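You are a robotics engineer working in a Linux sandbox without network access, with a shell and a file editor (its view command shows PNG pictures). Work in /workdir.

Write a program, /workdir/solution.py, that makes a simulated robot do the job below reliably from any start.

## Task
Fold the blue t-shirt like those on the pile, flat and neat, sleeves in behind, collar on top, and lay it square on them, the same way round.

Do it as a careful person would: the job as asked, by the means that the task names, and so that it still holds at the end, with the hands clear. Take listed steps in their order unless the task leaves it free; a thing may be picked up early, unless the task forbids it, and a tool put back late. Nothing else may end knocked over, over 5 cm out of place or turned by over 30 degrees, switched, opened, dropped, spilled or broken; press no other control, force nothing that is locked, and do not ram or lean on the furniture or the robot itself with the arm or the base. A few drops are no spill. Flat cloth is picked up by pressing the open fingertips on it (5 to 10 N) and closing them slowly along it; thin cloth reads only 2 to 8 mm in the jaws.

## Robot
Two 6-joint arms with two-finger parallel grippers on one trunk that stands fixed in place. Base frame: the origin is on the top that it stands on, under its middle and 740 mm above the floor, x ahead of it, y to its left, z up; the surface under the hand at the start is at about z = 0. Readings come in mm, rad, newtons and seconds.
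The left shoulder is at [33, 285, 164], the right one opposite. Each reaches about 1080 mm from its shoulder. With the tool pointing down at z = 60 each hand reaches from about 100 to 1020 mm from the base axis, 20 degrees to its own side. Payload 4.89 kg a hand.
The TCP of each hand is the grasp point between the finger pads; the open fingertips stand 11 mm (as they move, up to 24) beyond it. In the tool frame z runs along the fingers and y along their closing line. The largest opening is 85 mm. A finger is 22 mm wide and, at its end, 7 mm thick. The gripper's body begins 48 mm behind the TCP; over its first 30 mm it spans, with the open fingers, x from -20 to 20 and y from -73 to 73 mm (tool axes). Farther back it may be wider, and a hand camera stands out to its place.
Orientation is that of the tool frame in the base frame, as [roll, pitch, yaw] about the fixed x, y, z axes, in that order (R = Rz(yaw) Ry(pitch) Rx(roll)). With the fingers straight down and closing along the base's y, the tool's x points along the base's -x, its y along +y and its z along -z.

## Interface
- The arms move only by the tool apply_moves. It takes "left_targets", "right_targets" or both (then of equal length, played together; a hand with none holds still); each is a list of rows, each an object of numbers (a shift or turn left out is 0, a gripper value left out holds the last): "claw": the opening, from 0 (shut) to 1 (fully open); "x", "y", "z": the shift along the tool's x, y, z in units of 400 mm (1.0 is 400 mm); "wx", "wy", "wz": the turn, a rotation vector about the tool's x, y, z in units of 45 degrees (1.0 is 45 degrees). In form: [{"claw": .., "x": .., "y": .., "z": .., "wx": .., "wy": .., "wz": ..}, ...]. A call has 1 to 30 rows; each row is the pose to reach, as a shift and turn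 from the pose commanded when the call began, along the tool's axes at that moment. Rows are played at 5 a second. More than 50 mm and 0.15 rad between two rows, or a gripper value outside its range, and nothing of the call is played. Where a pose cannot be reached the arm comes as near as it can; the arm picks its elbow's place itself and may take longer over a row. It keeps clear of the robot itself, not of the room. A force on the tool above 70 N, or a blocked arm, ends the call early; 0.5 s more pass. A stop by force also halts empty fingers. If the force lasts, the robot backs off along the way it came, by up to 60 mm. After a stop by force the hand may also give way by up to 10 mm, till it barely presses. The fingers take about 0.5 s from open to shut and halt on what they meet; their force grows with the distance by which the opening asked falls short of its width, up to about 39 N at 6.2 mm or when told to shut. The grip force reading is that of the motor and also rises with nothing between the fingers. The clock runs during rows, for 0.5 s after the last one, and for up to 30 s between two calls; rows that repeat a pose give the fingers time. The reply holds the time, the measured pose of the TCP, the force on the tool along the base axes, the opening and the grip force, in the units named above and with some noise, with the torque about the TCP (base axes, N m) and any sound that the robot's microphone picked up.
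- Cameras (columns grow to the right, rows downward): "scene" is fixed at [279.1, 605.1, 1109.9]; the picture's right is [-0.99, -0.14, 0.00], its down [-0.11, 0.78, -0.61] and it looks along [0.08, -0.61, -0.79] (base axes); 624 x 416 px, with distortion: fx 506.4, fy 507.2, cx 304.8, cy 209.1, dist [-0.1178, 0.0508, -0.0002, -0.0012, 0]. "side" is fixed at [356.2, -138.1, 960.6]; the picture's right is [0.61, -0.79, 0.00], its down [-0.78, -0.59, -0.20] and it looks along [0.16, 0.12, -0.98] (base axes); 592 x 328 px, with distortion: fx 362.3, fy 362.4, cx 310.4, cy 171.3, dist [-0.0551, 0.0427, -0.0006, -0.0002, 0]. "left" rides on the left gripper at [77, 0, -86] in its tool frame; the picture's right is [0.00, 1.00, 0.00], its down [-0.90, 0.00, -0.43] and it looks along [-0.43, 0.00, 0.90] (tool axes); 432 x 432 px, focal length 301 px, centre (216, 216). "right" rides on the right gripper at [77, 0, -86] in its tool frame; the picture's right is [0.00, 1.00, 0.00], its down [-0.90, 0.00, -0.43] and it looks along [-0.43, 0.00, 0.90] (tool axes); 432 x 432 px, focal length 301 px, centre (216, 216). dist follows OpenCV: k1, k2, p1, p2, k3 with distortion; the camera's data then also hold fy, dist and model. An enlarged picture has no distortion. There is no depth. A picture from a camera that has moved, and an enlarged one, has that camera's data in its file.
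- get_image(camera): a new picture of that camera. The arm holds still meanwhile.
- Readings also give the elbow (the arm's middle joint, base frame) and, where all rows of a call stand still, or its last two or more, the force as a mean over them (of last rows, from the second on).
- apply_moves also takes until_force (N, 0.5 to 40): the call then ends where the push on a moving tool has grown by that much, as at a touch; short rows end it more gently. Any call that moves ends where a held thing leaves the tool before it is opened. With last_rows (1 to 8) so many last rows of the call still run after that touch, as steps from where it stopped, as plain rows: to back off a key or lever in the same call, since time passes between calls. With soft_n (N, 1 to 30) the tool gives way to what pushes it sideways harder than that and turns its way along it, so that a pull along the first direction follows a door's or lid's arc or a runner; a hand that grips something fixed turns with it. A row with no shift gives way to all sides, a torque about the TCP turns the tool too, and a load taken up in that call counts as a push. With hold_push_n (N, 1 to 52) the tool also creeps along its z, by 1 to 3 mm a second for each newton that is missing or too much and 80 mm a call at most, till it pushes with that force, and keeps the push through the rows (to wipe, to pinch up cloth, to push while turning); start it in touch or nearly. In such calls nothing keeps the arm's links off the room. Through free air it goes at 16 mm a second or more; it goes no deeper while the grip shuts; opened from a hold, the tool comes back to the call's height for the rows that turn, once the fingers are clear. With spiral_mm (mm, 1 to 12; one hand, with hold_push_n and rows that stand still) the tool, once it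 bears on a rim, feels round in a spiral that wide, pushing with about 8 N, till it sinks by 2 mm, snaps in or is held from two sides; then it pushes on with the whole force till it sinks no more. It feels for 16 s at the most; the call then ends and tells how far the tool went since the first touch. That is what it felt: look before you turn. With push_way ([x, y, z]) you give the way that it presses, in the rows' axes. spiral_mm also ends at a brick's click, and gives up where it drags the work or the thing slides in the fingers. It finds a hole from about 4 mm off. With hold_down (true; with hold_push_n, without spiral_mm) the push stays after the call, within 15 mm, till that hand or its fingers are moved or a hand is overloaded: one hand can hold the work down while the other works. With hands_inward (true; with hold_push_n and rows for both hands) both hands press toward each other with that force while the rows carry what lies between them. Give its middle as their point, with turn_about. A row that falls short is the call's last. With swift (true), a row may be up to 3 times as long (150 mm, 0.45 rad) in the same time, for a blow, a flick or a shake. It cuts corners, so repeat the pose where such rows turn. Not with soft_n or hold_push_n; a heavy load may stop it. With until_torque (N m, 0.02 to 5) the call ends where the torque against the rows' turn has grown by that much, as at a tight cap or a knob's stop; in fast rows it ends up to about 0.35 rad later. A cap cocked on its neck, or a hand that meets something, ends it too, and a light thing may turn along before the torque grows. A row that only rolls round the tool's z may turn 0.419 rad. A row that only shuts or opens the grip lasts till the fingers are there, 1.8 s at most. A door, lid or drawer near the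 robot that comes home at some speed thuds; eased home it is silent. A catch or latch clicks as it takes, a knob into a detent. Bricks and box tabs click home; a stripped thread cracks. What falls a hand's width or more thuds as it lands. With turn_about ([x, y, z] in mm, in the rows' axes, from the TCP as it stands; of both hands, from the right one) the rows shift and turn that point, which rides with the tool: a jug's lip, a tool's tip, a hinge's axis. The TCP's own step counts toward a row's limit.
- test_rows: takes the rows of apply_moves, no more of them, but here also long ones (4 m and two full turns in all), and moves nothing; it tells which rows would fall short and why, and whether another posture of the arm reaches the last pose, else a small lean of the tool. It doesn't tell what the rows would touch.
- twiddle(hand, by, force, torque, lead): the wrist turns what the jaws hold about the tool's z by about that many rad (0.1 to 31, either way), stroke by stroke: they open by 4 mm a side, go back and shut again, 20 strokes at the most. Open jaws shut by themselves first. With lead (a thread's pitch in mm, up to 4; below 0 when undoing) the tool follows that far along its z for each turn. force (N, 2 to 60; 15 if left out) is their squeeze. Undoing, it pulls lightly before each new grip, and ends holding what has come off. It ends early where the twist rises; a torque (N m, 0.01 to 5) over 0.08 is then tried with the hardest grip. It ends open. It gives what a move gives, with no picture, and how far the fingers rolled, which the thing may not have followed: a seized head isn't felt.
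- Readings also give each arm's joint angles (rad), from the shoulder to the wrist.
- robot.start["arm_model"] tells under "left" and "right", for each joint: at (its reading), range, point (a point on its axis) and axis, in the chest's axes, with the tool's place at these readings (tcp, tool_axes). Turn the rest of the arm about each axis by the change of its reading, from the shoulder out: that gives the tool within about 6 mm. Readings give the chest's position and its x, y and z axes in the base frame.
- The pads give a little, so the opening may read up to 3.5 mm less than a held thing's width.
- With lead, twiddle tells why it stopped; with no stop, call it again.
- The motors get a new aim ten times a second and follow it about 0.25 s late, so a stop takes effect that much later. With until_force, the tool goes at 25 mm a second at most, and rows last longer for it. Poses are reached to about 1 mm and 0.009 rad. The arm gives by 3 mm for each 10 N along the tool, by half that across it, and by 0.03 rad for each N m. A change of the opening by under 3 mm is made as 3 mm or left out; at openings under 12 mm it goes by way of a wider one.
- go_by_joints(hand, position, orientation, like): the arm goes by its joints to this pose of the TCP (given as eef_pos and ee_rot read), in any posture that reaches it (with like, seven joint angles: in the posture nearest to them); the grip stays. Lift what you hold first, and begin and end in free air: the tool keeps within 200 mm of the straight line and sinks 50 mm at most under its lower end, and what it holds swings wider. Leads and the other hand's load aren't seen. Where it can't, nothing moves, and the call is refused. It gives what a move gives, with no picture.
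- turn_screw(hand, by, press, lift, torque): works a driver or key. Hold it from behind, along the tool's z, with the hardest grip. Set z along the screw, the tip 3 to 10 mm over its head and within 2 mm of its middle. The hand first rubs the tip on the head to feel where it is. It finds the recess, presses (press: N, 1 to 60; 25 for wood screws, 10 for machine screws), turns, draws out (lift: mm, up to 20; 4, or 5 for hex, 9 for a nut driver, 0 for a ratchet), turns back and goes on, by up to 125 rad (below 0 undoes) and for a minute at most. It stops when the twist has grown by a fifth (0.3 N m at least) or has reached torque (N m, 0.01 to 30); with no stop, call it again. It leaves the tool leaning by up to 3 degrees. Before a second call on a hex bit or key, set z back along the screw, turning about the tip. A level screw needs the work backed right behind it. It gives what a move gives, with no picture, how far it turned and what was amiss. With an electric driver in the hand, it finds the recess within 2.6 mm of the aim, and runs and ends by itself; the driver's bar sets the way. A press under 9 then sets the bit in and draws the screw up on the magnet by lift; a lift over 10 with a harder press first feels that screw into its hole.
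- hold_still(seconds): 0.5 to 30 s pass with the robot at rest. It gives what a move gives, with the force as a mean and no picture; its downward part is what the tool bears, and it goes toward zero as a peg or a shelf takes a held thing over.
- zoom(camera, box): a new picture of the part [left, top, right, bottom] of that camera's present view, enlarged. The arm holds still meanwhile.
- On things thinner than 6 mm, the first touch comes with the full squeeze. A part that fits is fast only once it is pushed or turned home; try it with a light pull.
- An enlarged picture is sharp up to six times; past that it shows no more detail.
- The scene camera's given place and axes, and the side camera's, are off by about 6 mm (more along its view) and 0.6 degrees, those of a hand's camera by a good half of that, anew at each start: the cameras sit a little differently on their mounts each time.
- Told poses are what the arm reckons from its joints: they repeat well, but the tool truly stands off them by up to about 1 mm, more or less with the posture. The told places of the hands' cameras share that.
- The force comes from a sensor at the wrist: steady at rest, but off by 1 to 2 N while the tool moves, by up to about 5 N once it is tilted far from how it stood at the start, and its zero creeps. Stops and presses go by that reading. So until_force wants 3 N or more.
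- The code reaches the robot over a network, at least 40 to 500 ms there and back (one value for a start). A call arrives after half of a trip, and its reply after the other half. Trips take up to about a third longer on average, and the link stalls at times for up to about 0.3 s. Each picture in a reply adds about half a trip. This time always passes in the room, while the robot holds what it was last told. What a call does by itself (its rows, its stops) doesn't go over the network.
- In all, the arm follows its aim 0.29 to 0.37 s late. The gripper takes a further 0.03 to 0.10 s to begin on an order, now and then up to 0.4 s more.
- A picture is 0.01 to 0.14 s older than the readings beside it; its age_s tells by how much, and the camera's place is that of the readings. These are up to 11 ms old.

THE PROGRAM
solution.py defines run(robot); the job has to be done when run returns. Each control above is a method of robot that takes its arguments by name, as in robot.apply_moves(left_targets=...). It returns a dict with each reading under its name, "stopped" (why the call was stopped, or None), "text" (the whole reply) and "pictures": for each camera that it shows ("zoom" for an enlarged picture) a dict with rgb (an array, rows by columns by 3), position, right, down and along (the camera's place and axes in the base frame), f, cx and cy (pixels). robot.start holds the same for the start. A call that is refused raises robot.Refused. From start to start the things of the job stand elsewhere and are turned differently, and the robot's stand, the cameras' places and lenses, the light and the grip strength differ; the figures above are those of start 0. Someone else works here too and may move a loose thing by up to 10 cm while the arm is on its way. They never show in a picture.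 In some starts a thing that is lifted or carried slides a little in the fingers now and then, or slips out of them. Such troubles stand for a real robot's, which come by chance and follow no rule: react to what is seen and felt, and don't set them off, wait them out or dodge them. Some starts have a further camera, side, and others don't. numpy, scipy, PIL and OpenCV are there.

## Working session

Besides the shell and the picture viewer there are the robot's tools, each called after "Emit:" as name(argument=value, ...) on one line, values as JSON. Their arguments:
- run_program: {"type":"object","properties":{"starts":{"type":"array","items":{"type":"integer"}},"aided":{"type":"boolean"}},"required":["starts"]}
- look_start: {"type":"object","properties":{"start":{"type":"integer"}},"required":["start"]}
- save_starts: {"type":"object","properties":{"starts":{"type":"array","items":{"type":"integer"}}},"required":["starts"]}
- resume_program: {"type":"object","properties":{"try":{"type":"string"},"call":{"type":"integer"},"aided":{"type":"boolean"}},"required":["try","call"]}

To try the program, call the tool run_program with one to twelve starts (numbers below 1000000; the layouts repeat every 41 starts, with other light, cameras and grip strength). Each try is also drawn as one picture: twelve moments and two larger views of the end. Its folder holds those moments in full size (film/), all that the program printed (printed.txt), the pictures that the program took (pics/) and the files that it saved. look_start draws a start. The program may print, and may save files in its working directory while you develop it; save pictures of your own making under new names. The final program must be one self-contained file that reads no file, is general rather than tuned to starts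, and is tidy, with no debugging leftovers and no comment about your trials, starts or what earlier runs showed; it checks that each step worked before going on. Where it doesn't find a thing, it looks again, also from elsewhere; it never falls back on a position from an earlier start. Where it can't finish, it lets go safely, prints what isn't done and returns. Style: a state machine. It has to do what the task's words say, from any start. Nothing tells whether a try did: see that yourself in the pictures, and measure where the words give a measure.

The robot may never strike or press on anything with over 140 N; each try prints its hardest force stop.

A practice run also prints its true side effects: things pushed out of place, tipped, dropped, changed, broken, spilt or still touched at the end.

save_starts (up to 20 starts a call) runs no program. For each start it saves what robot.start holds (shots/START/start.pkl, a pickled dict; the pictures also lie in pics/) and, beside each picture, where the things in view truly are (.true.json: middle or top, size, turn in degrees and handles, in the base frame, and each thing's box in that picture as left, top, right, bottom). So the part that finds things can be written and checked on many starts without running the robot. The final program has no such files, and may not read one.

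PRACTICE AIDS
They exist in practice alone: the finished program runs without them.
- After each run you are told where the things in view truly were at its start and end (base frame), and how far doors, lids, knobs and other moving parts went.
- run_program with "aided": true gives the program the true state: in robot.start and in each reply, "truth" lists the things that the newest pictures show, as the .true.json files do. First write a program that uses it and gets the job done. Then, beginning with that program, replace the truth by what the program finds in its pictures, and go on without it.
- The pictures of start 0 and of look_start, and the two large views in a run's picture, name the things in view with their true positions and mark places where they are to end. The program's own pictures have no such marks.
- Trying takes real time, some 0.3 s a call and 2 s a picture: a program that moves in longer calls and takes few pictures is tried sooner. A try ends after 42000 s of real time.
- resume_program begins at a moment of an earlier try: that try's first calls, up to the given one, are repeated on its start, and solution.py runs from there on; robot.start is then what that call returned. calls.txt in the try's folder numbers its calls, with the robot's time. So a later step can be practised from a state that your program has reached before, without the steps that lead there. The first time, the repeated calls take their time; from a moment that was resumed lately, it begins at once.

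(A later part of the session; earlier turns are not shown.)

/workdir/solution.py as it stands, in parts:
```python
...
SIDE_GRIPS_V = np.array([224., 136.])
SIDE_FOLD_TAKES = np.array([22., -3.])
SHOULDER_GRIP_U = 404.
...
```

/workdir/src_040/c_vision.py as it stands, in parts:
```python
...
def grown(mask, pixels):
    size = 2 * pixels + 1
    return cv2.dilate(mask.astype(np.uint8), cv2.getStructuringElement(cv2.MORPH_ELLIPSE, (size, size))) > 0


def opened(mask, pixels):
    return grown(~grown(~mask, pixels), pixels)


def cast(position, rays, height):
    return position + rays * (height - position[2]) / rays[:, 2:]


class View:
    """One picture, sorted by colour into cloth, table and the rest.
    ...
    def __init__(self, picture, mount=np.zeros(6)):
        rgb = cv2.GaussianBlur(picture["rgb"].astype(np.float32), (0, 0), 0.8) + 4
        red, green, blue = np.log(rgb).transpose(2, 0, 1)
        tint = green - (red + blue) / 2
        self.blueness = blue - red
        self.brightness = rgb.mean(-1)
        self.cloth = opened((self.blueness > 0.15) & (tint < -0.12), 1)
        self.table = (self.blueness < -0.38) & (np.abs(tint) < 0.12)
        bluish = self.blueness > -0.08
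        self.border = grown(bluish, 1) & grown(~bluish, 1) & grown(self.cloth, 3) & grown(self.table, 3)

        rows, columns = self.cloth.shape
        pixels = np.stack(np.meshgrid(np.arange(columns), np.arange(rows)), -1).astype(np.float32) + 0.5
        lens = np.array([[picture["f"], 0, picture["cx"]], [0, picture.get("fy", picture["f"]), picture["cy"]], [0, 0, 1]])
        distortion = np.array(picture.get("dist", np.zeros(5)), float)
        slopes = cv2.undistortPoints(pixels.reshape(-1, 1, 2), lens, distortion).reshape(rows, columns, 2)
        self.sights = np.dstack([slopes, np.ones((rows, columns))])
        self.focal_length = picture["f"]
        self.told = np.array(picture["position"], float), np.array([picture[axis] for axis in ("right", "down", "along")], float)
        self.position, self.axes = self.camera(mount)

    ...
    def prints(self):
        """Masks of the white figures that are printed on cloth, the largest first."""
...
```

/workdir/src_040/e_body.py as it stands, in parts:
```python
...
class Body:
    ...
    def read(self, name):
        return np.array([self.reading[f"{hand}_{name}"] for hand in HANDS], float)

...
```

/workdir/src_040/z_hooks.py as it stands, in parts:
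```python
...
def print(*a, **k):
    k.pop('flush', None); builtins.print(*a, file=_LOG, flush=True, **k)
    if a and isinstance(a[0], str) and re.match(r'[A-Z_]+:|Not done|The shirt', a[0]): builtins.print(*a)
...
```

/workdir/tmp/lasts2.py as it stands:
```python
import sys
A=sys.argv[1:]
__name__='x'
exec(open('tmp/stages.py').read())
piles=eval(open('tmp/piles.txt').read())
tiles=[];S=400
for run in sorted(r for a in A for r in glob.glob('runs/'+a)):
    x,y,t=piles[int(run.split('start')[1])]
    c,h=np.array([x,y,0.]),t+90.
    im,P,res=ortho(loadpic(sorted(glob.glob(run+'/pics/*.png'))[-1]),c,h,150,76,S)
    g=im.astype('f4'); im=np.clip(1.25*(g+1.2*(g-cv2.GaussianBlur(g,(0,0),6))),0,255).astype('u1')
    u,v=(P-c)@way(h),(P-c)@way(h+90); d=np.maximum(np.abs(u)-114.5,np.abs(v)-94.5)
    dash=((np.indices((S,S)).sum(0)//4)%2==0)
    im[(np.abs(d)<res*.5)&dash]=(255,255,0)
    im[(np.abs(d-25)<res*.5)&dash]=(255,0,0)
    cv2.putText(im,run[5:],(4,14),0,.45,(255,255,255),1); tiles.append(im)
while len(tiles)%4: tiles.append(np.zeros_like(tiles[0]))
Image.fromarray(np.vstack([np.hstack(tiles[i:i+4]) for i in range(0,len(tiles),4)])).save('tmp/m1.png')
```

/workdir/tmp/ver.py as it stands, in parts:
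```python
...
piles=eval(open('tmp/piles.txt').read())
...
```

View /workdir/tmp/m1.png

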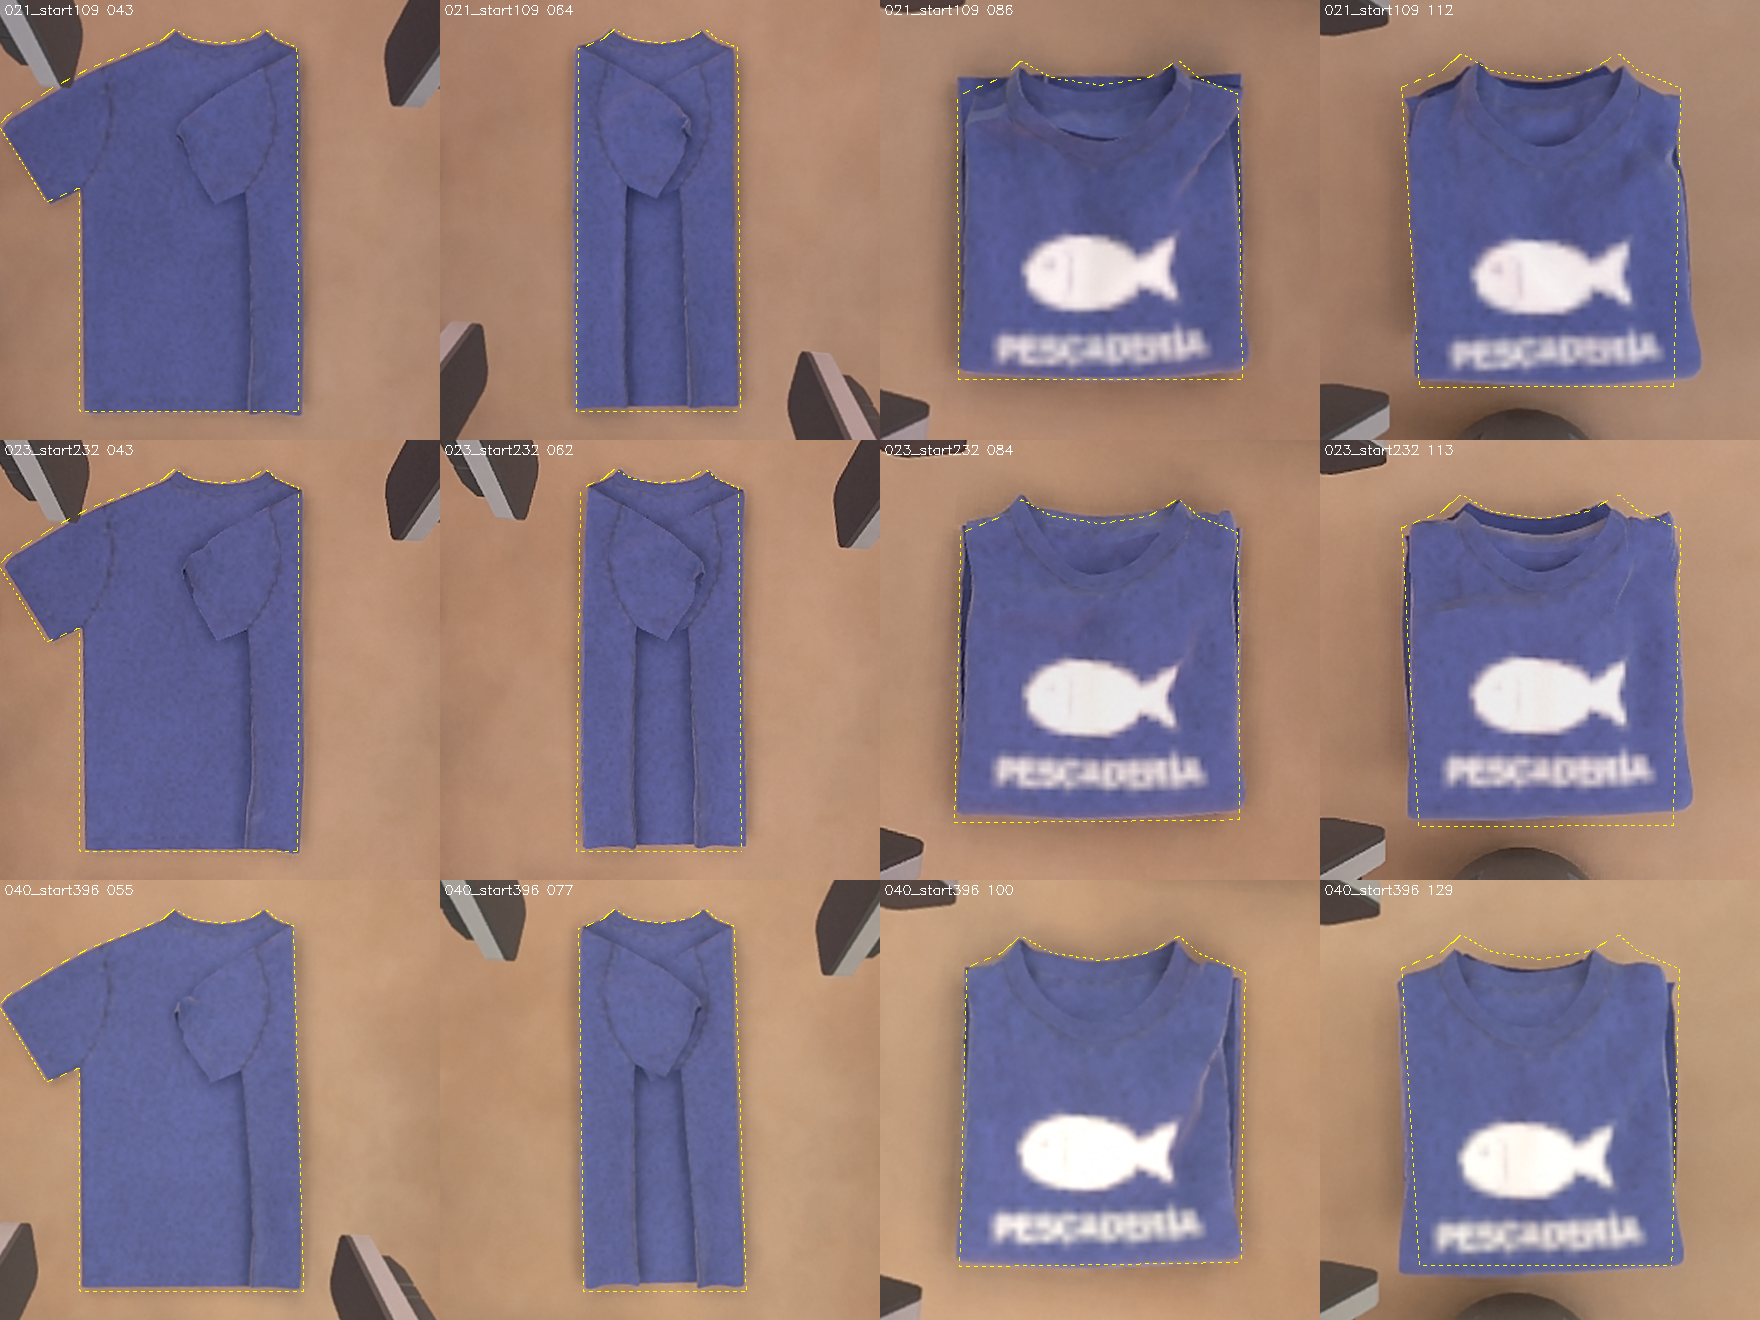

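```bash
cd /workdir && export OMP_NUM_THREADS=1 && cat > tmp/widths.py <<'EOF'
import sys,glob,re,numpy as np
R=[]
for run in sorted(r for a in sys.argv[1:] for r in glob.glob('runs/'+a)):
    t=open(run+'/dev.log').read()
    S=[eval(m) for m in re.findall(r'shirt o \[.*?\] h \S+ (\{.*?\})',t)]
    st=[s for s in S if len(s)==2]; pk=[s for s in S if len(s)==3]
    if not st or not pk: continue
    s,p=st[-1],pk[-1]
    P=re.findall(r'pile o .*?(\{.*?\}) box .*? (\d+)x(\d+)',t)
    row=[s[1][0]+s[-1][0],s[1][1]+s[-1][1],(s[1][0]-s[-1][0])/2,(s[1][1]-s[-1][1])/2,int(P[1][2])]
    R.append(row); print(run[5:].ljust(14),'hem %d shoulder %d off %.1f %.1f pile w %d'%tuple(row),P[1][0],p)
print(np.mean(R,0).round(1),np.std(R,0).round(1))
EOF
python3 tmp/widths.py '026*' '040*'
```

```text
026_start299   hem 194 shoulder 192 off -3.0 -4.0 pile w 184 {1: (66, 96), -1: (88, 95), 0: (227, 226)} {1: (116, 97), -1: (102, 89), 0: (231, 231)}
026_start300   hem 189 shoulder 182 off 0.5 -1.0 pile w 182 {1: (70, 94), -1: (84, 95), 0: (227, 226)} {1: (108, 94), -1: (90, 91), 0: (229, 230)}
026_start303   hem 194 shoulder 186 off -8.0 0.0 pile w 184 {1: (66, 95), -1: (87, 96), 0: (226, 226)} {1: (92, 96), -1: (109, 90), 0: (235, 231)}
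026_start307   hem 185 shoulder 181 off -2.5 -2.5 pile w 182 {1: (70, 93), -1: (85, 95), 0: (226, 226)} {1: (111, 92), -1: (79, 89), 0: (226, 230)}
026_start335   hem 194 shoulder 185 off -6.0 0.5 pile w 183 {1: (90, 97), -1: (59, 95), 0: (224, 234)} {1: (98, 95), -1: (94, 97), 0: (238, 232)}
026_start347   hem 197 shoulder 178 off -4.5 -1.0 pile w 185 {1: (86, 101), -1: (63, 93), 0: (222, 228)} {1: (110, 95), -1: (91, 93), 0: (222, 232)}
026_start357   hem 185 shoulder 186 off 0.5 0.0 pile w 181 {1: (71, 93), -1: (83, 94), 0: (227, 227)} {1: (100, 96), -1: (114, 86), 0: (235, 228)}
026_start359   hem 189 shoulder 186 off -2.5 1.0 pile w 182 {1: (64, 94), -1: (89, 95), 0: (228, 227)} {1: (102, 90), -1: (95, 95), 0: (232, 228)}
026_start362   hem 190 shoulder 183 off -4.0 4.5 pile w 183 {1: (65, 95), -1: (88, 95), 0: (227, 226)} {1: (123, 86), -1: (70, 100), 0: (223, 236)}
026_start364   hem 191 shoulder 181 off 1.5 2.5 pile w 182 {1: (74, 94), -1: (81, 95), 0: (226, 226)} {1: (125, 97), -1: (76, 87), 0: (223, 231)}
026_start366   hem 190 shoulder 186 off 4.0 0.0 pile w 182 {1: (70, 94), -1: (85, 96), 0: (226, 225)} {1: (112, 93), -1: (86, 94), 0: (227, 230)}
026_start368   hem 190 shoulder 184 off 3.0 -1.0 pile w 182 {1: (72, 94), -1: (84, 95), 0: (226, 226)} {1: (106, 100), -1: (94, 88), 0: (229, 229)}
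040_start369   hem 191 shoulder 187 off -0.5 3.5 pile w 184 {1: (68, 96), -1: (87, 95), 0: (226, 226)} {1: (115, 95), -1: (89, 89), 0: (223, 225)}
040_start370   hem 188 shoulder 185 off -5.0 -0.5 pile w 183 {1: (69, 96), -1: (84, 96), 0: (226, 227)} {1: (120, 83), -1: (68, 106), 0: (228, 240)}
040_start371   hem 188 shoulder 184 off -3.0 -1.0 pile w 182 {1: (77, 93), -1: (80, 95), 0: (228, 223)} {1: (110, 92), -1: (97, 94), 0: (233, 231)}
040_start372   hem 190 shoulder 186 off -7.0 4.0 pile w 183 {1: (69, 96), -1: (84, 95), 0: (227, 227)} {1: (101, 91), -1: (92, 97), 0: (225, 231)}
040_start373   hem 185 shoulder 178 off 3.5 -2.0 pile w 182 {1: (73, 94), -1: (82, 95), 0: (226, 226)} {1: (107, 104), -1: (98, 79), 0: (234, 232)}
040_start374   hem 189 shoulder 183 off -1.5 1.5 pile w 183 {1: (65, 95), -1: (88, 96), 0: (227, 227)} {1: (117, 87), -1: (72, 106), 0: (225, 234)}
040_start380   hem 187 shoulder 185 off -3.5 -1.5 pile w 182 {1: (71, 95), -1: (82, 95), 0: (226, 227)} {1: (105, 92), -1: (77, 91), 0: (236, 235)}
040_start384   hem 190 shoulder 185 off -4.0 1.5 pile w 183 {1: (67, 95), -1: (87, 96), 0: (227, 226)} {1: (104, 91), -1: (91, 95), 0: (225, 223)}
040_start394   hem 195 shoulder 184 off -4.5 0.0 pile w 184 {1: (88, 101), -1: (63, 91), 0: (222, 229)} {1: (98, 95), -1: (94, 93), 0: (228, 228)}
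040_start396   hem 192 shoulder 184 off -6.0 4.0 pile w 184 {1: (67, 96), -1: (87, 95), 0: (227, 226)} {1: (101, 91), -1: (93, 99), 0: (229, 226)}
040_start397   hem 191 shoulder 186 off -3.5 -1.0 pile w 183 {1: (71, 95), -1: (82, 95), 0: (226, 226)} {1: (103, 99), -1: (94, 91), 0: (225, 228)}
040_start401   hem 189 shoulder 183 off -6.5 -3.5 pile w 180 {1: (70, 93), -1: (85, 94), 0: (220, 232)} {1: (136, 101), -1: (58, 82), 0: (223, 238)}
[190.1 184.2  -2.6   0.2 182.7] [3.1 2.9 3.3 2.3 1.1]
```

```bash
cd /workdir && export OMP_NUM_THREADS=1 && cp -r src src_042 && python3 - <<'EOF'
import re
p='src/c_vision.py'; s=open(p).read()
s=s.replace('''def cast(position, rays, height):''','''def without_specks(mask, least_pixels=300):
    _, labels, stats, _ = cv2.connectedComponentsWithStats(mask.astype(np.uint8))
    return mask & (stats[labels, cv2.CC_STAT_AREA] >= least_pixels)


def cast(position, rays, height):''')
s=s.replace("self.cloth = opened((self.blueness > 0.15) & (tint < -0.12), 1)","self.cloth = without_specks(opened((self.blueness > 0.15) & (tint < -0.12), 1))")
open(p,'w').write(s)
EOF
grep -l "SIDE_FOLD_TAKES = " src/*.py | xargs sed -i 's/SIDE_FOLD_TAKES = np.array(\[22., -3.\])/SIDE_FOLD_TAKES = np.array([22., -10.])/'
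./build.sh && diff runs/042_start517/solution.py solution.py; python3 tmp/ver.py '042*' | tail -3
cat > tmp/reg.py <<'EOF'
import sys,glob,json,numpy as np,importlib.util
from PIL import Image
def load(p,n):
    sp=importlib.util.spec_from_file_location(n,p); m=importlib.util.module_from_spec(sp); sys.modules[n]=m; sp.loader.exec_module(m); return m
A=load('runs/042_start517/solution.py','a'); B=load('solution.py','b')
n=0;worst=[]
for f in sorted(glob.glob('runs/04[12]*/pics/*.png')):
    d=json.load(open(f[:-4]+'.json')); d['rgb']=np.array(Image.open(f).convert('RGB'))
    a,b=A.View(d),B.View(d); n+=1
    worst.append((int(a.cloth.sum()-b.cloth.sum()),int(a.cloth.sum()),int(a.border.sum()-b.border.sum()),int(a.border.sum()),len(a.prints())-len(b.prints()),f))
print(n); [print(w) for w in sorted(worst,key=lambda w:-w[2])[:8]]; print([w for w in worst if w[4]])
EOF
python3 tmp/reg.py; timeout 400 python3 tmp/mock2.py 0 25 2>&1 | tail -12
```

```text
1254 solution.py
238a239,243
> def without_specks(mask, least_pixels=300):
>     _, labels, stats, _ = cv2.connectedComponentsWithStats(mask.astype(np.uint8))
>     return mask & (stats[labels, cv2.CC_STAT_AREA] >= least_pixels)
> 
> 
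255c260
<         self.cloth = opened((self.blueness > 0.15) & (tint < -0.12), 1)
---
>         self.cloth = without_specks(opened((self.blueness > 0.15) & (tint < -0.12), 1))
797c802
< SIDE_FOLD_TAKES = np.array([22., -3.])
---
> SIDE_FOLD_TAKES = np.array([22., -10.])
042_start479 1266 neat 4.7 square 3.8 far 0 [1, 50]
042_start485 1326 neat 5.7 square 6.1 far 0 [7, 45]
042_start517 1292 neat 6.9 square 8.8 far 0 [9, 40]
676
(303, 56202, 214, 1208, 0, 'runs/042_start469/pics/036_right.png')
(496, 106026, 210, 1969, 0, 'runs/042_start478/pics/021_right.png')
(307, 38250, 153, 1743, 0, 'runs/041_start420/pics/000_scene.png')
(299, 21206, 131, 1311, 0, 'runs/041_start424/pics/026_right.png')
(325, 46773, 124, 1398, 0, 'runs/041_start442/pics/064_right.png')
(337, 49372, 120, 1579, 0, 'runs/041_start449/pics/058_right.png')
(793, 25587, 119, 1461, 0, 'runs/042_start464/pics/004_scene.png')
(250, 21363, 118, 1298, 0, 'runs/041_start424/pics/023_right.png')
[(359, 34163, 88, 1275, 1, 'runs/041_start411/pics/106_left.png'), (107, 35250, 14, 1180, 1, 'runs/041_start411/pics/107_right.png'), (392, 32874, 25, 1146, 1, 'runs/041_start420/pics/107_left.png'), (120, 34167, 0, 1270, 1, 'runs/041_start424/pics/100_left.png'), (109, 35421, 0, 1201, 1, 'runs/041_start440/pics/110_right.png'), (203, 34481, 13, 1299, 1, 'runs/041_start447/pics/108_right.png'), (159, 37357, 29, 1313, 1, 'runs/041_start449/pics/110_right.png'), (428, 35990, 26, 1241, 1, 'runs/042_start454/pics/103_left.png'), (463, 37003, 107, 1253, 1, 'runs/042_start469/pics/106_right.png')]
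     2 option 0 pull 0 cost 36+0 m 10 r0 [-5. -8.] 2s
The shirt lies folded on the pile.
0 calls 83 rows 478 worst (4, 'Ltwist', 54) [ 2.6 -3.8  8.   0.3 -0.3  0.4] [ 3.3 -4.3  8.   0.3 -0.4  0.4] top 59.0 end [104, 104] 12s
     0 option 6 pull 105 cost 0+52 m 11 r0 [0. 0.] 4s
     2 option 1 pull 60 cost 14+30 m 9 r0 [ 0. -2.] 8s
     3 option 0 pull 0 cost 412+0 m 9 r0 [24.  9.] 8s
The shirt lies folded on the pile.
25 calls 82 rows 472 worst (-18, 'Rwall:fore', 1) [ 2.9 -3.8  8.   0.3 -0.4  0.4] [ 3.2 -3.8  8.   0.3 -0.4  0.5] top 58.9 end [104, 96] 44s
```

```bash
cd /workdir && export OMP_NUM_THREADS=1 && python3 - <<'EOF'
p='src/c_vision.py'; s=open(p).read()
s=s.replace("self.cloth = without_specks(opened((self.blueness > 0.15) & (tint < -0.12), 1))","self.cloth = opened((self.blueness > 0.15) & (tint < -0.12), 1)")
s=s.replace("grown(self.cloth, 3) & grown(self.table, 3)","grown(without_specks(self.cloth), 3) & grown(self.table, 3)")
open(p,'w').write(s)
EOF
./build.sh && diff runs/042_start517/solution.py solution.py; python3 tmp/ver.py '042_start517'
cat >> tmp/reg.py <<'EOF'
T=[]
for w in [w for w in sorted(worst,key=lambda w:-w[2]) if 'scene' not in w[-1] and 'side' not in w[-1]][:8]:
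    f=w[-1]; d=json.load(open(f[:-4]+'.json')); d['rgb']=np.array(Image.open(f).convert('RGB'))
    a,b=A.View(d),B.View(d); im=d['rgb'].copy(); im[b.border]=(0,255,0); im[A.grown(a.border&~b.border,1)]=(255,0,0); T.append(np.array(Image.fromarray(im).resize((400,400))))
Image.fromarray(np.vstack([np.hstack(T[:4]),np.hstack(T[4:])])).save('tmp/m1.png')
EOF
python3 tmp/reg.py
```

```text
1254 solution.py
238a239,243
> def without_specks(mask, least_pixels=300):
>     _, labels, stats, _ = cv2.connectedComponentsWithStats(mask.astype(np.uint8))
>     return mask & (stats[labels, cv2.CC_STAT_AREA] >= least_pixels)
> 
> 
258c263
<         self.border = grown(bluish, 1) & grown(~bluish, 1) & grown(self.cloth, 3) & grown(self.table, 3)
---
>         self.border = grown(bluish, 1) & grown(~bluish, 1) & grown(without_specks(self.cloth), 3) & grown(self.table, 3)
797c802
< SIDE_FOLD_TAKES = np.array([22., -3.])
---
> SIDE_FOLD_TAKES = np.array([22., -10.])
042_start517 1292 neat 6.9 square 8.8 far 0 [9, 40]
676
(0, 56202, 214, 1208, 0, 'runs/042_start469/pics/036_right.png')
(0, 106026, 210, 1969, 0, 'runs/042_start478/pics/021_right.png')
(0, 38250, 153, 1743, 0, 'runs/041_start420/pics/000_scene.png')
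(0, 21206, 131, 1311, 0, 'runs/041_start424/pics/026_right.png')
(0, 46773, 124, 1398, 0, 'runs/041_start442/pics/064_right.png')
(0, 49372, 120, 1579, 0, 'runs/041_start449/pics/058_right.png')
(0, 25587, 119, 1461, 0, 'runs/042_start464/pics/004_scene.png')
(0, 21363, 118, 1298, 0, 'runs/041_start424/pics/023_right.png')
[]
```

View /workdir/tmp/m1.png

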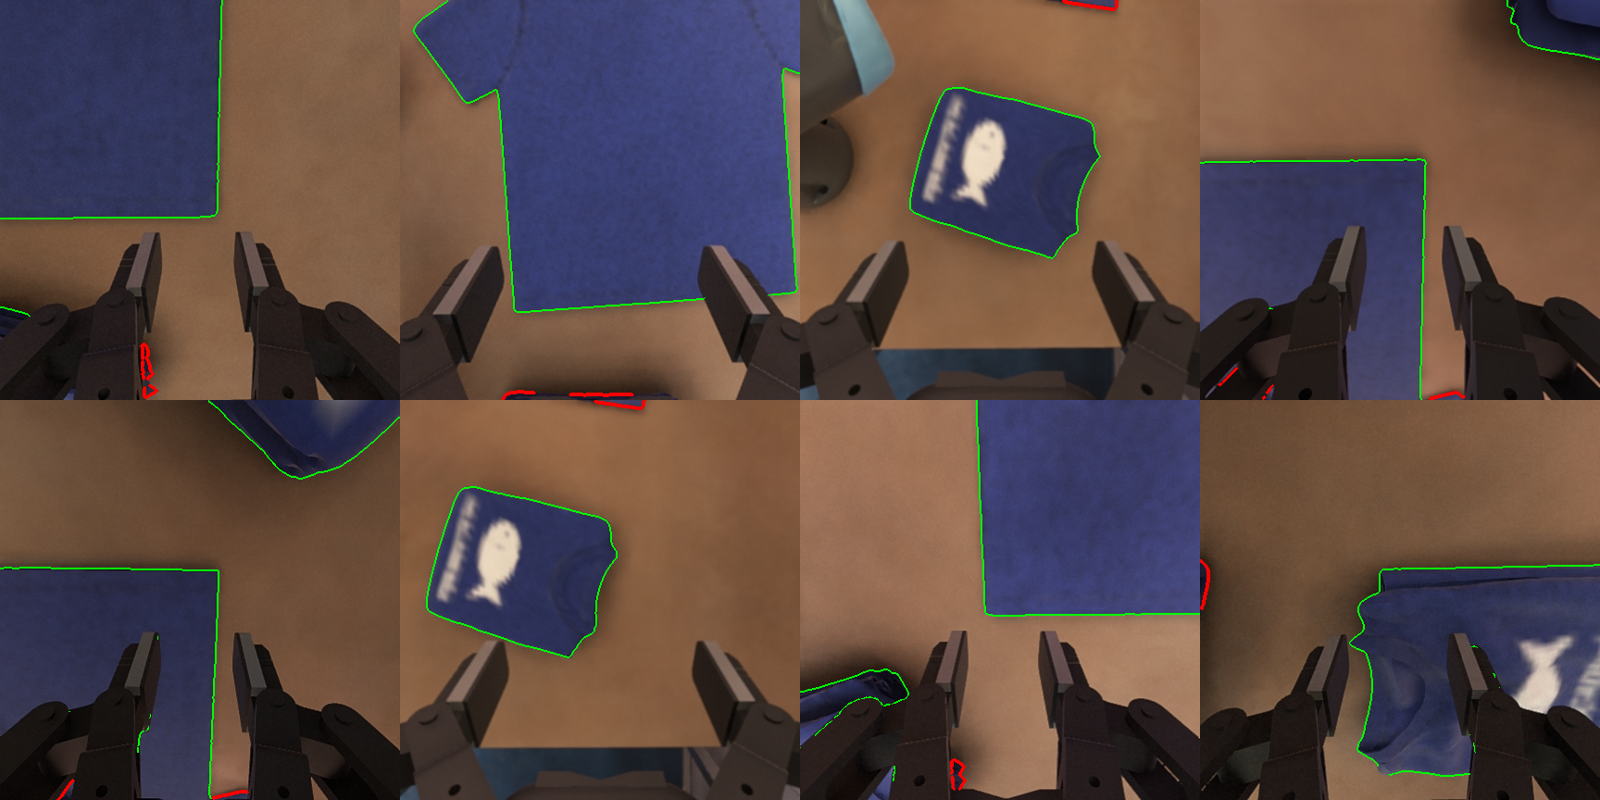

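Emit:
run_program(starts=[535,537,539,540,541,545,549,552,555,558,560,565])

```text
start 535: the program ran to its end; ended at 202 s after 101 calls; force stops 0; side effects: none; picture: runs/043_start535/film.png
truly, at the start (base frame, mm): blue t-shirt middle [387.0, -20.0, 2.0], its own corners (two of the hem, then the upper outer ends) [[590.0, -221.0, 2.0], [261.0, -276.0, 2.0], [119.0, 51.0, 3.0], [617.0, 135.0, 3.0]], the middle of its top edge [353.0, 180.0, 2.0], 100% lying open; folded blue t-shirt middle [296.0, -460.0, 52.0], turned -114.0 degrees; folded blue t-shirt middle [301.0, -456.0, 31.0], turned -112.0 degrees; folded blue t-shirt middle [294.0, -458.0, 10.0], turned -115.0 degrees
truly, at the end (base frame, mm): blue t-shirt middle [283.0, -457.0, 76.0], its own corners (two of the hem, then the upper outer ends) [[395.0, -465.0, 78.0], [363.0, -512.0, 77.0], [260.0, -505.0, 71.0], [285.0, -502.0, 87.0]], the middle of its top edge [387.0, -485.0, 73.0], 27% lying open; folded blue t-shirt middle [296.0, -460.0, 52.0], turned -114.0 degrees; folded blue t-shirt middle [301.0, -456.0, 31.0], turned -112.0 degrees; folded blue t-shirt middle [294.0, -458.0, 10.0], turned -115.0 degrees
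The shirt lies folded on the pile.

start 537: the program ran to its end; ended at 211 s after 100 calls; force stops 0; side effects: none; picture: runs/043_start537/film.png
truly, at the start (base frame, mm): blue t-shirt middle [369.0, 22.0, 2.0], its own corners (two of the hem, then the upper outer ends) [[512.0, -225.0, 2.0], [180.0, -192.0, 2.0], [129.0, 161.0, 3.0], [631.0, 112.0, 3.0]], the middle of its top edge [388.0, 224.0, 2.0], 100% lying open; folded blue t-shirt middle [387.0, -455.0, 52.0], turned -105.0 degrees; folded blue t-shirt middle [393.0, -456.0, 31.0], turned -104.0 degrees; folded blue t-shirt middle [386.0, -459.0, 10.0], turned -106.0 degrees
truly, at the end (base frame, mm): blue t-shirt middle [369.0, -451.0, 76.0], its own corners (two of the hem, then the upper outer ends) [[472.0, -444.0, 79.0], [452.0, -497.0, 78.0], [364.0, -505.0, 72.0], [377.0, -502.0, 82.0]], the middle of its top edge [474.0, -483.0, 64.0], 28% lying open; folded blue t-shirt middle [387.0, -455.0, 52.0], turned -105.0 degrees; folded blue t-shirt middle [393.0, -456.0, 31.0], turned -104.0 degrees; folded blue t-shirt middle [386.0, -459.0, 10.0], turned -106.0 degrees
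The shirt lies folded on the pile.

start 539: the program ran to its end; ended at 195 s after 100 calls; force stops 0; side effects: none; picture: runs/043_start539/film.png
truly, at the start (base frame, mm): blue t-shirt middle [396.0, 38.0, 2.0], its own corners (two of the hem, then the upper outer ends) [[527.0, -215.0, 2.0], [197.0, -167.0, 2.0], [163.0, 189.0, 3.0], [662.0, 115.0, 3.0]], the middle of its top edge [426.0, 239.0, 2.0], 100% lying open; folded blue t-shirt middle [413.0, -399.0, 52.0], turned -59.0 degrees; folded blue t-shirt middle [414.0, -396.0, 31.0], turned -58.0 degrees; folded blue t-shirt middle [413.0, -404.0, 10.0], turned -61.0 degrees
truly, at the end (base frame, mm): blue t-shirt middle [404.0, -409.0, 76.0], its own corners (two of the hem, then the upper outer ends) [[471.0, -326.0, 75.0], [497.0, -379.0, 72.0], [409.0, -383.0, 67.0], [436.0, -426.0, 82.0]], the middle of its top edge [493.0, -344.0, 67.0], 28% lying open; folded blue t-shirt middle [413.0, -399.0, 52.0], turned -59.0 degrees; folded blue t-shirt middle [414.0, -396.0, 31.0], turned -58.0 degrees; folded blue t-shirt middle [413.0, -404.0, 10.0], turned -61.0 degrees
The shirt lies folded on the pile.

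start 540: the program ran to its end; ended at 203 s after 101 calls; force stops 0; side effects: none; picture: runs/043_start540/film.png
truly, at the start (base frame, mm): blue t-shirt middle [322.0, 30.0, 2.0], its own corners (two of the hem, then the upper outer ends) [[376.0, -250.0, 2.0], [74.0, -111.0, 2.0], [141.0, 240.0, 3.0], [599.0, 28.0, 3.0]], the middle of its top edge [407.0, 214.0, 2.0], 100% lying open
truly, at the end (base frame, mm): blue t-shirt middle [-79.0, -215.0, 75.0], its own corners (two of the hem, then the upper outer ends) [[-14.0, -302.0, 76.0], [-70.0, -316.0, 77.0], [-119.0, -238.0, 72.0], [-112.0, -245.0, 86.0]], the middle of its top edge [-43.0, -311.0, 70.0], 27% lying open; folded blue t-shirt middle [-77.0, -218.0, 52.0], turned -161.0 degrees; folded blue t-shirt middle [-70.0, -218.0, 31.0], turned -160.0 degrees; folded blue t-shirt middle [-77.0, -214.0, 10.0], turned -162.0 degrees
The shirt lies folded on the pile.

start 541: the program ran to its end; ended at 191 s after 101 calls; force stops 0; side effects: none; picture: runs/043_start541/film.png
truly, at the start (base frame, mm): blue t-shirt middle [420.0, 51.0, 2.0], its own corners (two of the hem, then the upper outer ends) [[554.0, -201.0, 2.0], [224.0, -156.0, 2.0], [185.0, 199.0, 3.0], [685.0, 131.0, 3.0]], the middle of its top edge [447.0, 252.0, 2.0], 100% lying open; folded blue t-shirt middle [353.0, -406.0, 52.0], turned -108.0 degrees; folded blue t-shirt middle [358.0, -406.0, 31.0], turned -107.0 degrees; folded blue t-shirt middle [351.0, -408.0, 10.0], turned -109.0 degrees
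truly, at the end (base frame, mm): blue t-shirt middle [337.0, -400.0, 75.0], its own corners (two of the hem, then the upper outer ends) [[443.0, -387.0, 78.0], [418.0, -460.0, 72.0], [330.0, -453.0, 71.0], [338.0, -442.0, 86.0]], the middle of its top edge [443.0, -423.0, 67.0], 28% lying open; folded blue t-shirt middle [353.0, -406.0, 52.0], turned -108.0 degrees; folded blue t-shirt middle [358.0, -406.0, 31.0], turned -107.0 degrees; folded blue t-shirt middle [351.0, -408.0, 10.0], turned -109.0 degrees
The shirt lies folded on the pile.

start 545: the program ran to its end; ended at 189 s after 100 calls; force stops 0; side effects: none; picture: runs/043_start545/film.png
truly, at the start (base frame, mm): blue t-shirt middle [378.0, 16.0, 2.0], its own corners (two of the hem, then the upper outer ends) [[551.0, -210.0, 2.0], [219.0, -221.0, 2.0], [122.0, 123.0, 3.0], [626.0, 139.0, 3.0]], the middle of its top edge [371.0, 219.0, 2.0], 100% lying open; folded blue t-shirt middle [345.0, -403.0, 52.0], turned -77.0 degrees; folded blue t-shirt middle [350.0, -393.0, 31.0], turned -76.0 degrees; folded blue t-shirt middle [347.0, -399.0, 10.0], turned -78.0 degrees
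truly, at the end (base frame, mm): blue t-shirt middle [332.0, -405.0, 76.0], its own corners (two of the hem, then the upper outer ends) [[424.0, -356.0, 77.0], [432.0, -406.0, 78.0], [347.0, -457.0, 71.0], [365.0, -439.0, 85.0]], the middle of its top edge [433.0, -385.0, 68.0], 27% lying open; folded blue t-shirt middle [345.0, -403.0, 52.0], turned -77.0 degrees; folded blue t-shirt middle [350.0, -393.0, 31.0], turned -76.0 degrees; folded blue t-shirt middle [347.0, -399.0, 10.0], turned -78.0 degrees
The shirt lies folded on the pile.

start 549: the program ran to its end; ended at 192 s after 100 calls; force stops 0; side effects: none; picture: runs/043_start549/film.png
truly, at the start (base frame, mm): blue t-shirt middle [369.0, 39.0, 2.0], its own corners (two of the hem, then the upper outer ends) [[523.0, -201.0, 2.0], [191.0, -183.0, 2.0], [124.0, 167.0, 3.0], [628.0, 140.0, 3.0]], the middle of its top edge [380.0, 242.0, 2.0], 100% lying open; folded blue t-shirt middle [371.0, -436.0, 52.0], turned -76.0 degrees; folded blue t-shirt middle [377.0, -426.0, 31.0], turned -75.0 degrees; folded blue t-shirt middle [373.0, -432.0, 10.0], turned -78.0 degrees
truly, at the end (base frame, mm): blue t-shirt middle [358.0, -441.0, 76.0], its own corners (two of the hem, then the upper outer ends) [[442.0, -383.0, 75.0], [452.0, -447.0, 73.0], [391.0, -486.0, 72.0], [392.0, -479.0, 80.0]], the middle of its top edge [464.0, -416.0, 64.0], 28% lying open; folded blue t-shirt middle [371.0, -436.0, 52.0], turned -76.0 degrees
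The shirt lies folded on the pile.

start 552: the program ran to its end; ended at 247 s after 98 calls; force stops 0; side effects: none; picture: runs/043_start552/film.png
truly, at the start (base frame, mm): blue t-shirt middle [349.0, -19.0, 2.0], its own corners (two of the hem, then the upper outer ends) [[292.0, -299.0, 2.0], [66.0, -54.0, 2.0], [262.0, 244.0, 3.0], [605.0, -126.0, 3.0]], the middle of its top edge [498.0, 119.0, 2.0], 100% lying open
truly, at the end (base frame, mm): blue t-shirt middle [-72.0, -209.0, 75.0], its own corners (two of the hem, then the upper outer ends) [[13.0, -266.0, 78.0], [-65.0, -315.0, 71.0], [-122.0, -246.0, 71.0], [-84.0, -237.0, 81.0]], the middle of its top edge [-14.0, -303.0, 64.0], 29% lying open; folded blue t-shirt middle [-64.0, -210.0, 52.0], turned -153.0 degrees; folded blue t-shirt middle [-60.0, -213.0, 31.0], turned -152.0 degrees; folded blue t-shirt middle [-67.0, -209.0, 10.0], turned -155.0 degrees
The shirt lies folded on the pile.

start 555: the program ran to its end; ended at 221 s after 101 calls; force stops 0; side effects: none; picture: runs/043_start555/film.png
truly, at the start (base frame, mm): blue t-shirt middle [518.0, -31.0, 2.0], its own corners (two of the hem, then the upper outer ends) [[663.0, -276.0, 2.0], [331.0, -247.0, 2.0], [276.0, 106.0, 3.0], [779.0, 61.0, 3.0]], the middle of its top edge [536.0, 171.0, 2.0], 100% lying open; folded blue t-shirt middle [321.0, -412.0, 52.0], turned -100.0 degrees; folded blue t-shirt middle [327.0, -415.0, 31.0], turned -99.0 degrees; folded blue t-shirt middle [320.0, -420.0, 10.0], turned -101.0 degrees
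truly, at the end (base frame, mm): blue t-shirt middle [313.0, -409.0, 75.0], its own corners (two of the hem, then the upper outer ends) [[418.0, -389.0, 79.0], [408.0, -458.0, 76.0], [324.0, -389.0, 89.0], [303.0, -343.0, 71.0]], the middle of its top edge [419.0, -420.0, 69.0], 27% lying open; folded blue t-shirt middle [321.0, -412.0, 52.0], turned -100.0 degrees; folded blue t-shirt middle [327.0, -415.0, 31.0], turned -99.0 degrees; folded blue t-shirt middle [320.0, -420.0, 10.0], turned -101.0 degrees
The shirt lies folded on the pile.

start 558: the program ran to its end; ended at 233 s after 100 calls; force stops 0; side effects: none; picture: runs/043_start558/film.png
truly, at the start (base frame, mm): blue t-shirt middle [301.0, 56.0, 2.0], its own corners (two of the hem, then the upper outer ends) [[335.0, -228.0, 2.0], [43.0, -67.0, 2.0], [135.0, 278.0, 3.0], [577.0, 35.0, 3.0]], the middle of its top edge [398.0, 233.0, 2.0], 100% lying open
truly, at the end (base frame, mm): blue t-shirt middle [-95.0, -203.0, 75.0], its own corners (two of the hem, then the upper outer ends) [[-17.0, -265.0, 77.0], [-69.0, -297.0, 72.0], [-47.0, -209.0, 67.0], [-127.0, -231.0, 79.0]], the middle of its top edge [-38.0, -297.0, 64.0], 28% lying open; folded blue t-shirt middle [-91.0, -213.0, 52.0], turned -151.0 degrees; folded blue t-shirt middle [-88.0, -218.0, 31.0], turned -149.0 degrees; folded blue t-shirt middle [-95.0, -214.0, 10.0], turned -152.0 degrees
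The shirt lies folded on the pile.

start 560: the program ran to its end; ended at 256 s after 102 calls; force stops 0; side effects: none; picture: runs/043_start560/film.png
truly, at the start (base frame, mm): blue t-shirt middle [349.0, -6.0, 2.0], its own corners (two of the hem, then the upper outer ends) [[532.0, -224.0, 2.0], [200.0, -249.0, 2.0], [88.0, 90.0, 3.0], [592.0, 127.0, 3.0]], the middle of its top edge [333.0, 196.0, 2.0], 100% lying open; folded blue t-shirt middle [296.0, -427.0, 52.0], turned -90.0 degrees
truly, at the end (base frame, mm): blue t-shirt middle [283.0, -430.0, 75.0], its own corners (two of the hem, then the upper outer ends) [[386.0, -389.0, 76.0], [369.0, -442.0, 76.0], [303.0, -424.0, 67.0], [306.0, -473.0, 79.0]], the middle of its top edge [388.0, -415.0, 68.0], 27% lying open; folded blue t-shirt middle [296.0, -427.0, 52.0], turned -90.0 degrees; folded blue t-shirt middle [304.0, -421.0, 31.0], turned -89.0 degrees; folded blue t-shirt middle [296.0, -429.0, 10.0], turned -91.0 degrees
The shirt lies folded on the pile.

start 565: the program ran to its end; ended at 223 s after 103 calls; force stops 0; side effects: none; picture: runs/043_start565/film.png
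truly, at the start (base frame, mm): blue t-shirt middle [304.0, 161.0, 2.0], its own corners (two of the hem, then the upper outer ends) [[498.0, -48.0, 2.0], [168.0, -89.0, 2.0], [40.0, 244.0, 3.0], [541.0, 306.0, 3.0]], the middle of its top edge [279.0, 362.0, 2.0], 100% lying open
truly, at the end (base frame, mm): blue t-shirt middle [124.0, -222.0, 76.0], its own corners (two of the hem, then the upper outer ends) [[225.0, -207.0, 75.0], [210.0, -260.0, 75.0], [99.0, -294.0, 75.0], [130.0, -269.0, 86.0]], the middle of its top edge [225.0, -240.0, 69.0], 26% lying open; folded blue t-shirt middle [132.0, -224.0, 52.0], turned -99.0 degrees; folded blue t-shirt middle [138.0, -226.0, 31.0], turned -98.0 degrees; folded blue t-shirt middle [131.0, -232.0, 10.0], turned -101.0 degrees
The shirt lies folded on the pile.
```

```bash
cd /workdir && export OMP_NUM_THREADS=1 && python3 - <<'EOF'
p=eval(open('tmp/piles.txt').read())
p.update({535:(296,-460,-114),537:(387,-455,-105),539:(413,-399,-59),540:(-77,-218,-161),541:(353,-406,-108),545:(345,-403,-77),549:(371,-436,-76),552:(-64,-210,-153),555:(321,-412,-100),558:(-91,-213,-151),560:(296,-427,-90),565:(132,-224,-99)})
open('tmp/piles.txt','w').write(repr(p))
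EOF
python3 tmp/lasts2.py '043*'; python3 tmp/ver.py '043*'; cmp solution.py runs/043_start565/solution.py && echo same; cat runs/043*/printed.txt | sort | uniq -c
```

```text
043_start535 1246 neat 4.6 square 5.6 far 0 [7, 52]
043_start537 1358 neat 4.5 square 5.2 far 0 [2, 49]
043_start539 1156 neat 3.9 square 5.1 far 0 [2, 48]
043_start540 1259 neat 4.4 square 6.3 far 0 [7, 44]
043_start541 1309 neat 4.3 square 8.6 far 0 [8, 55]
043_start545 1278 neat 5.2 square 2.4 far 0 [4, 50]
043_start549 1294 neat 5.0 square 1.3 far 0 [10, 40]
043_start552 1202 neat 9.6 square 14.0 far 0 [14, 36]
043_start555 1372 neat 4.4 square 9.9 far 0 [10, 49, 57]
043_start558 1182 neat 4.5 square 4.5 far 0 [7, 40]
043_start560 1291 neat 3.5 square 7.5 far 0 [0]
043_start565 1303 neat 6.1 square -0.8 far 0 [7, 43]
same
     12 The shirt lies folded on the pile.
```

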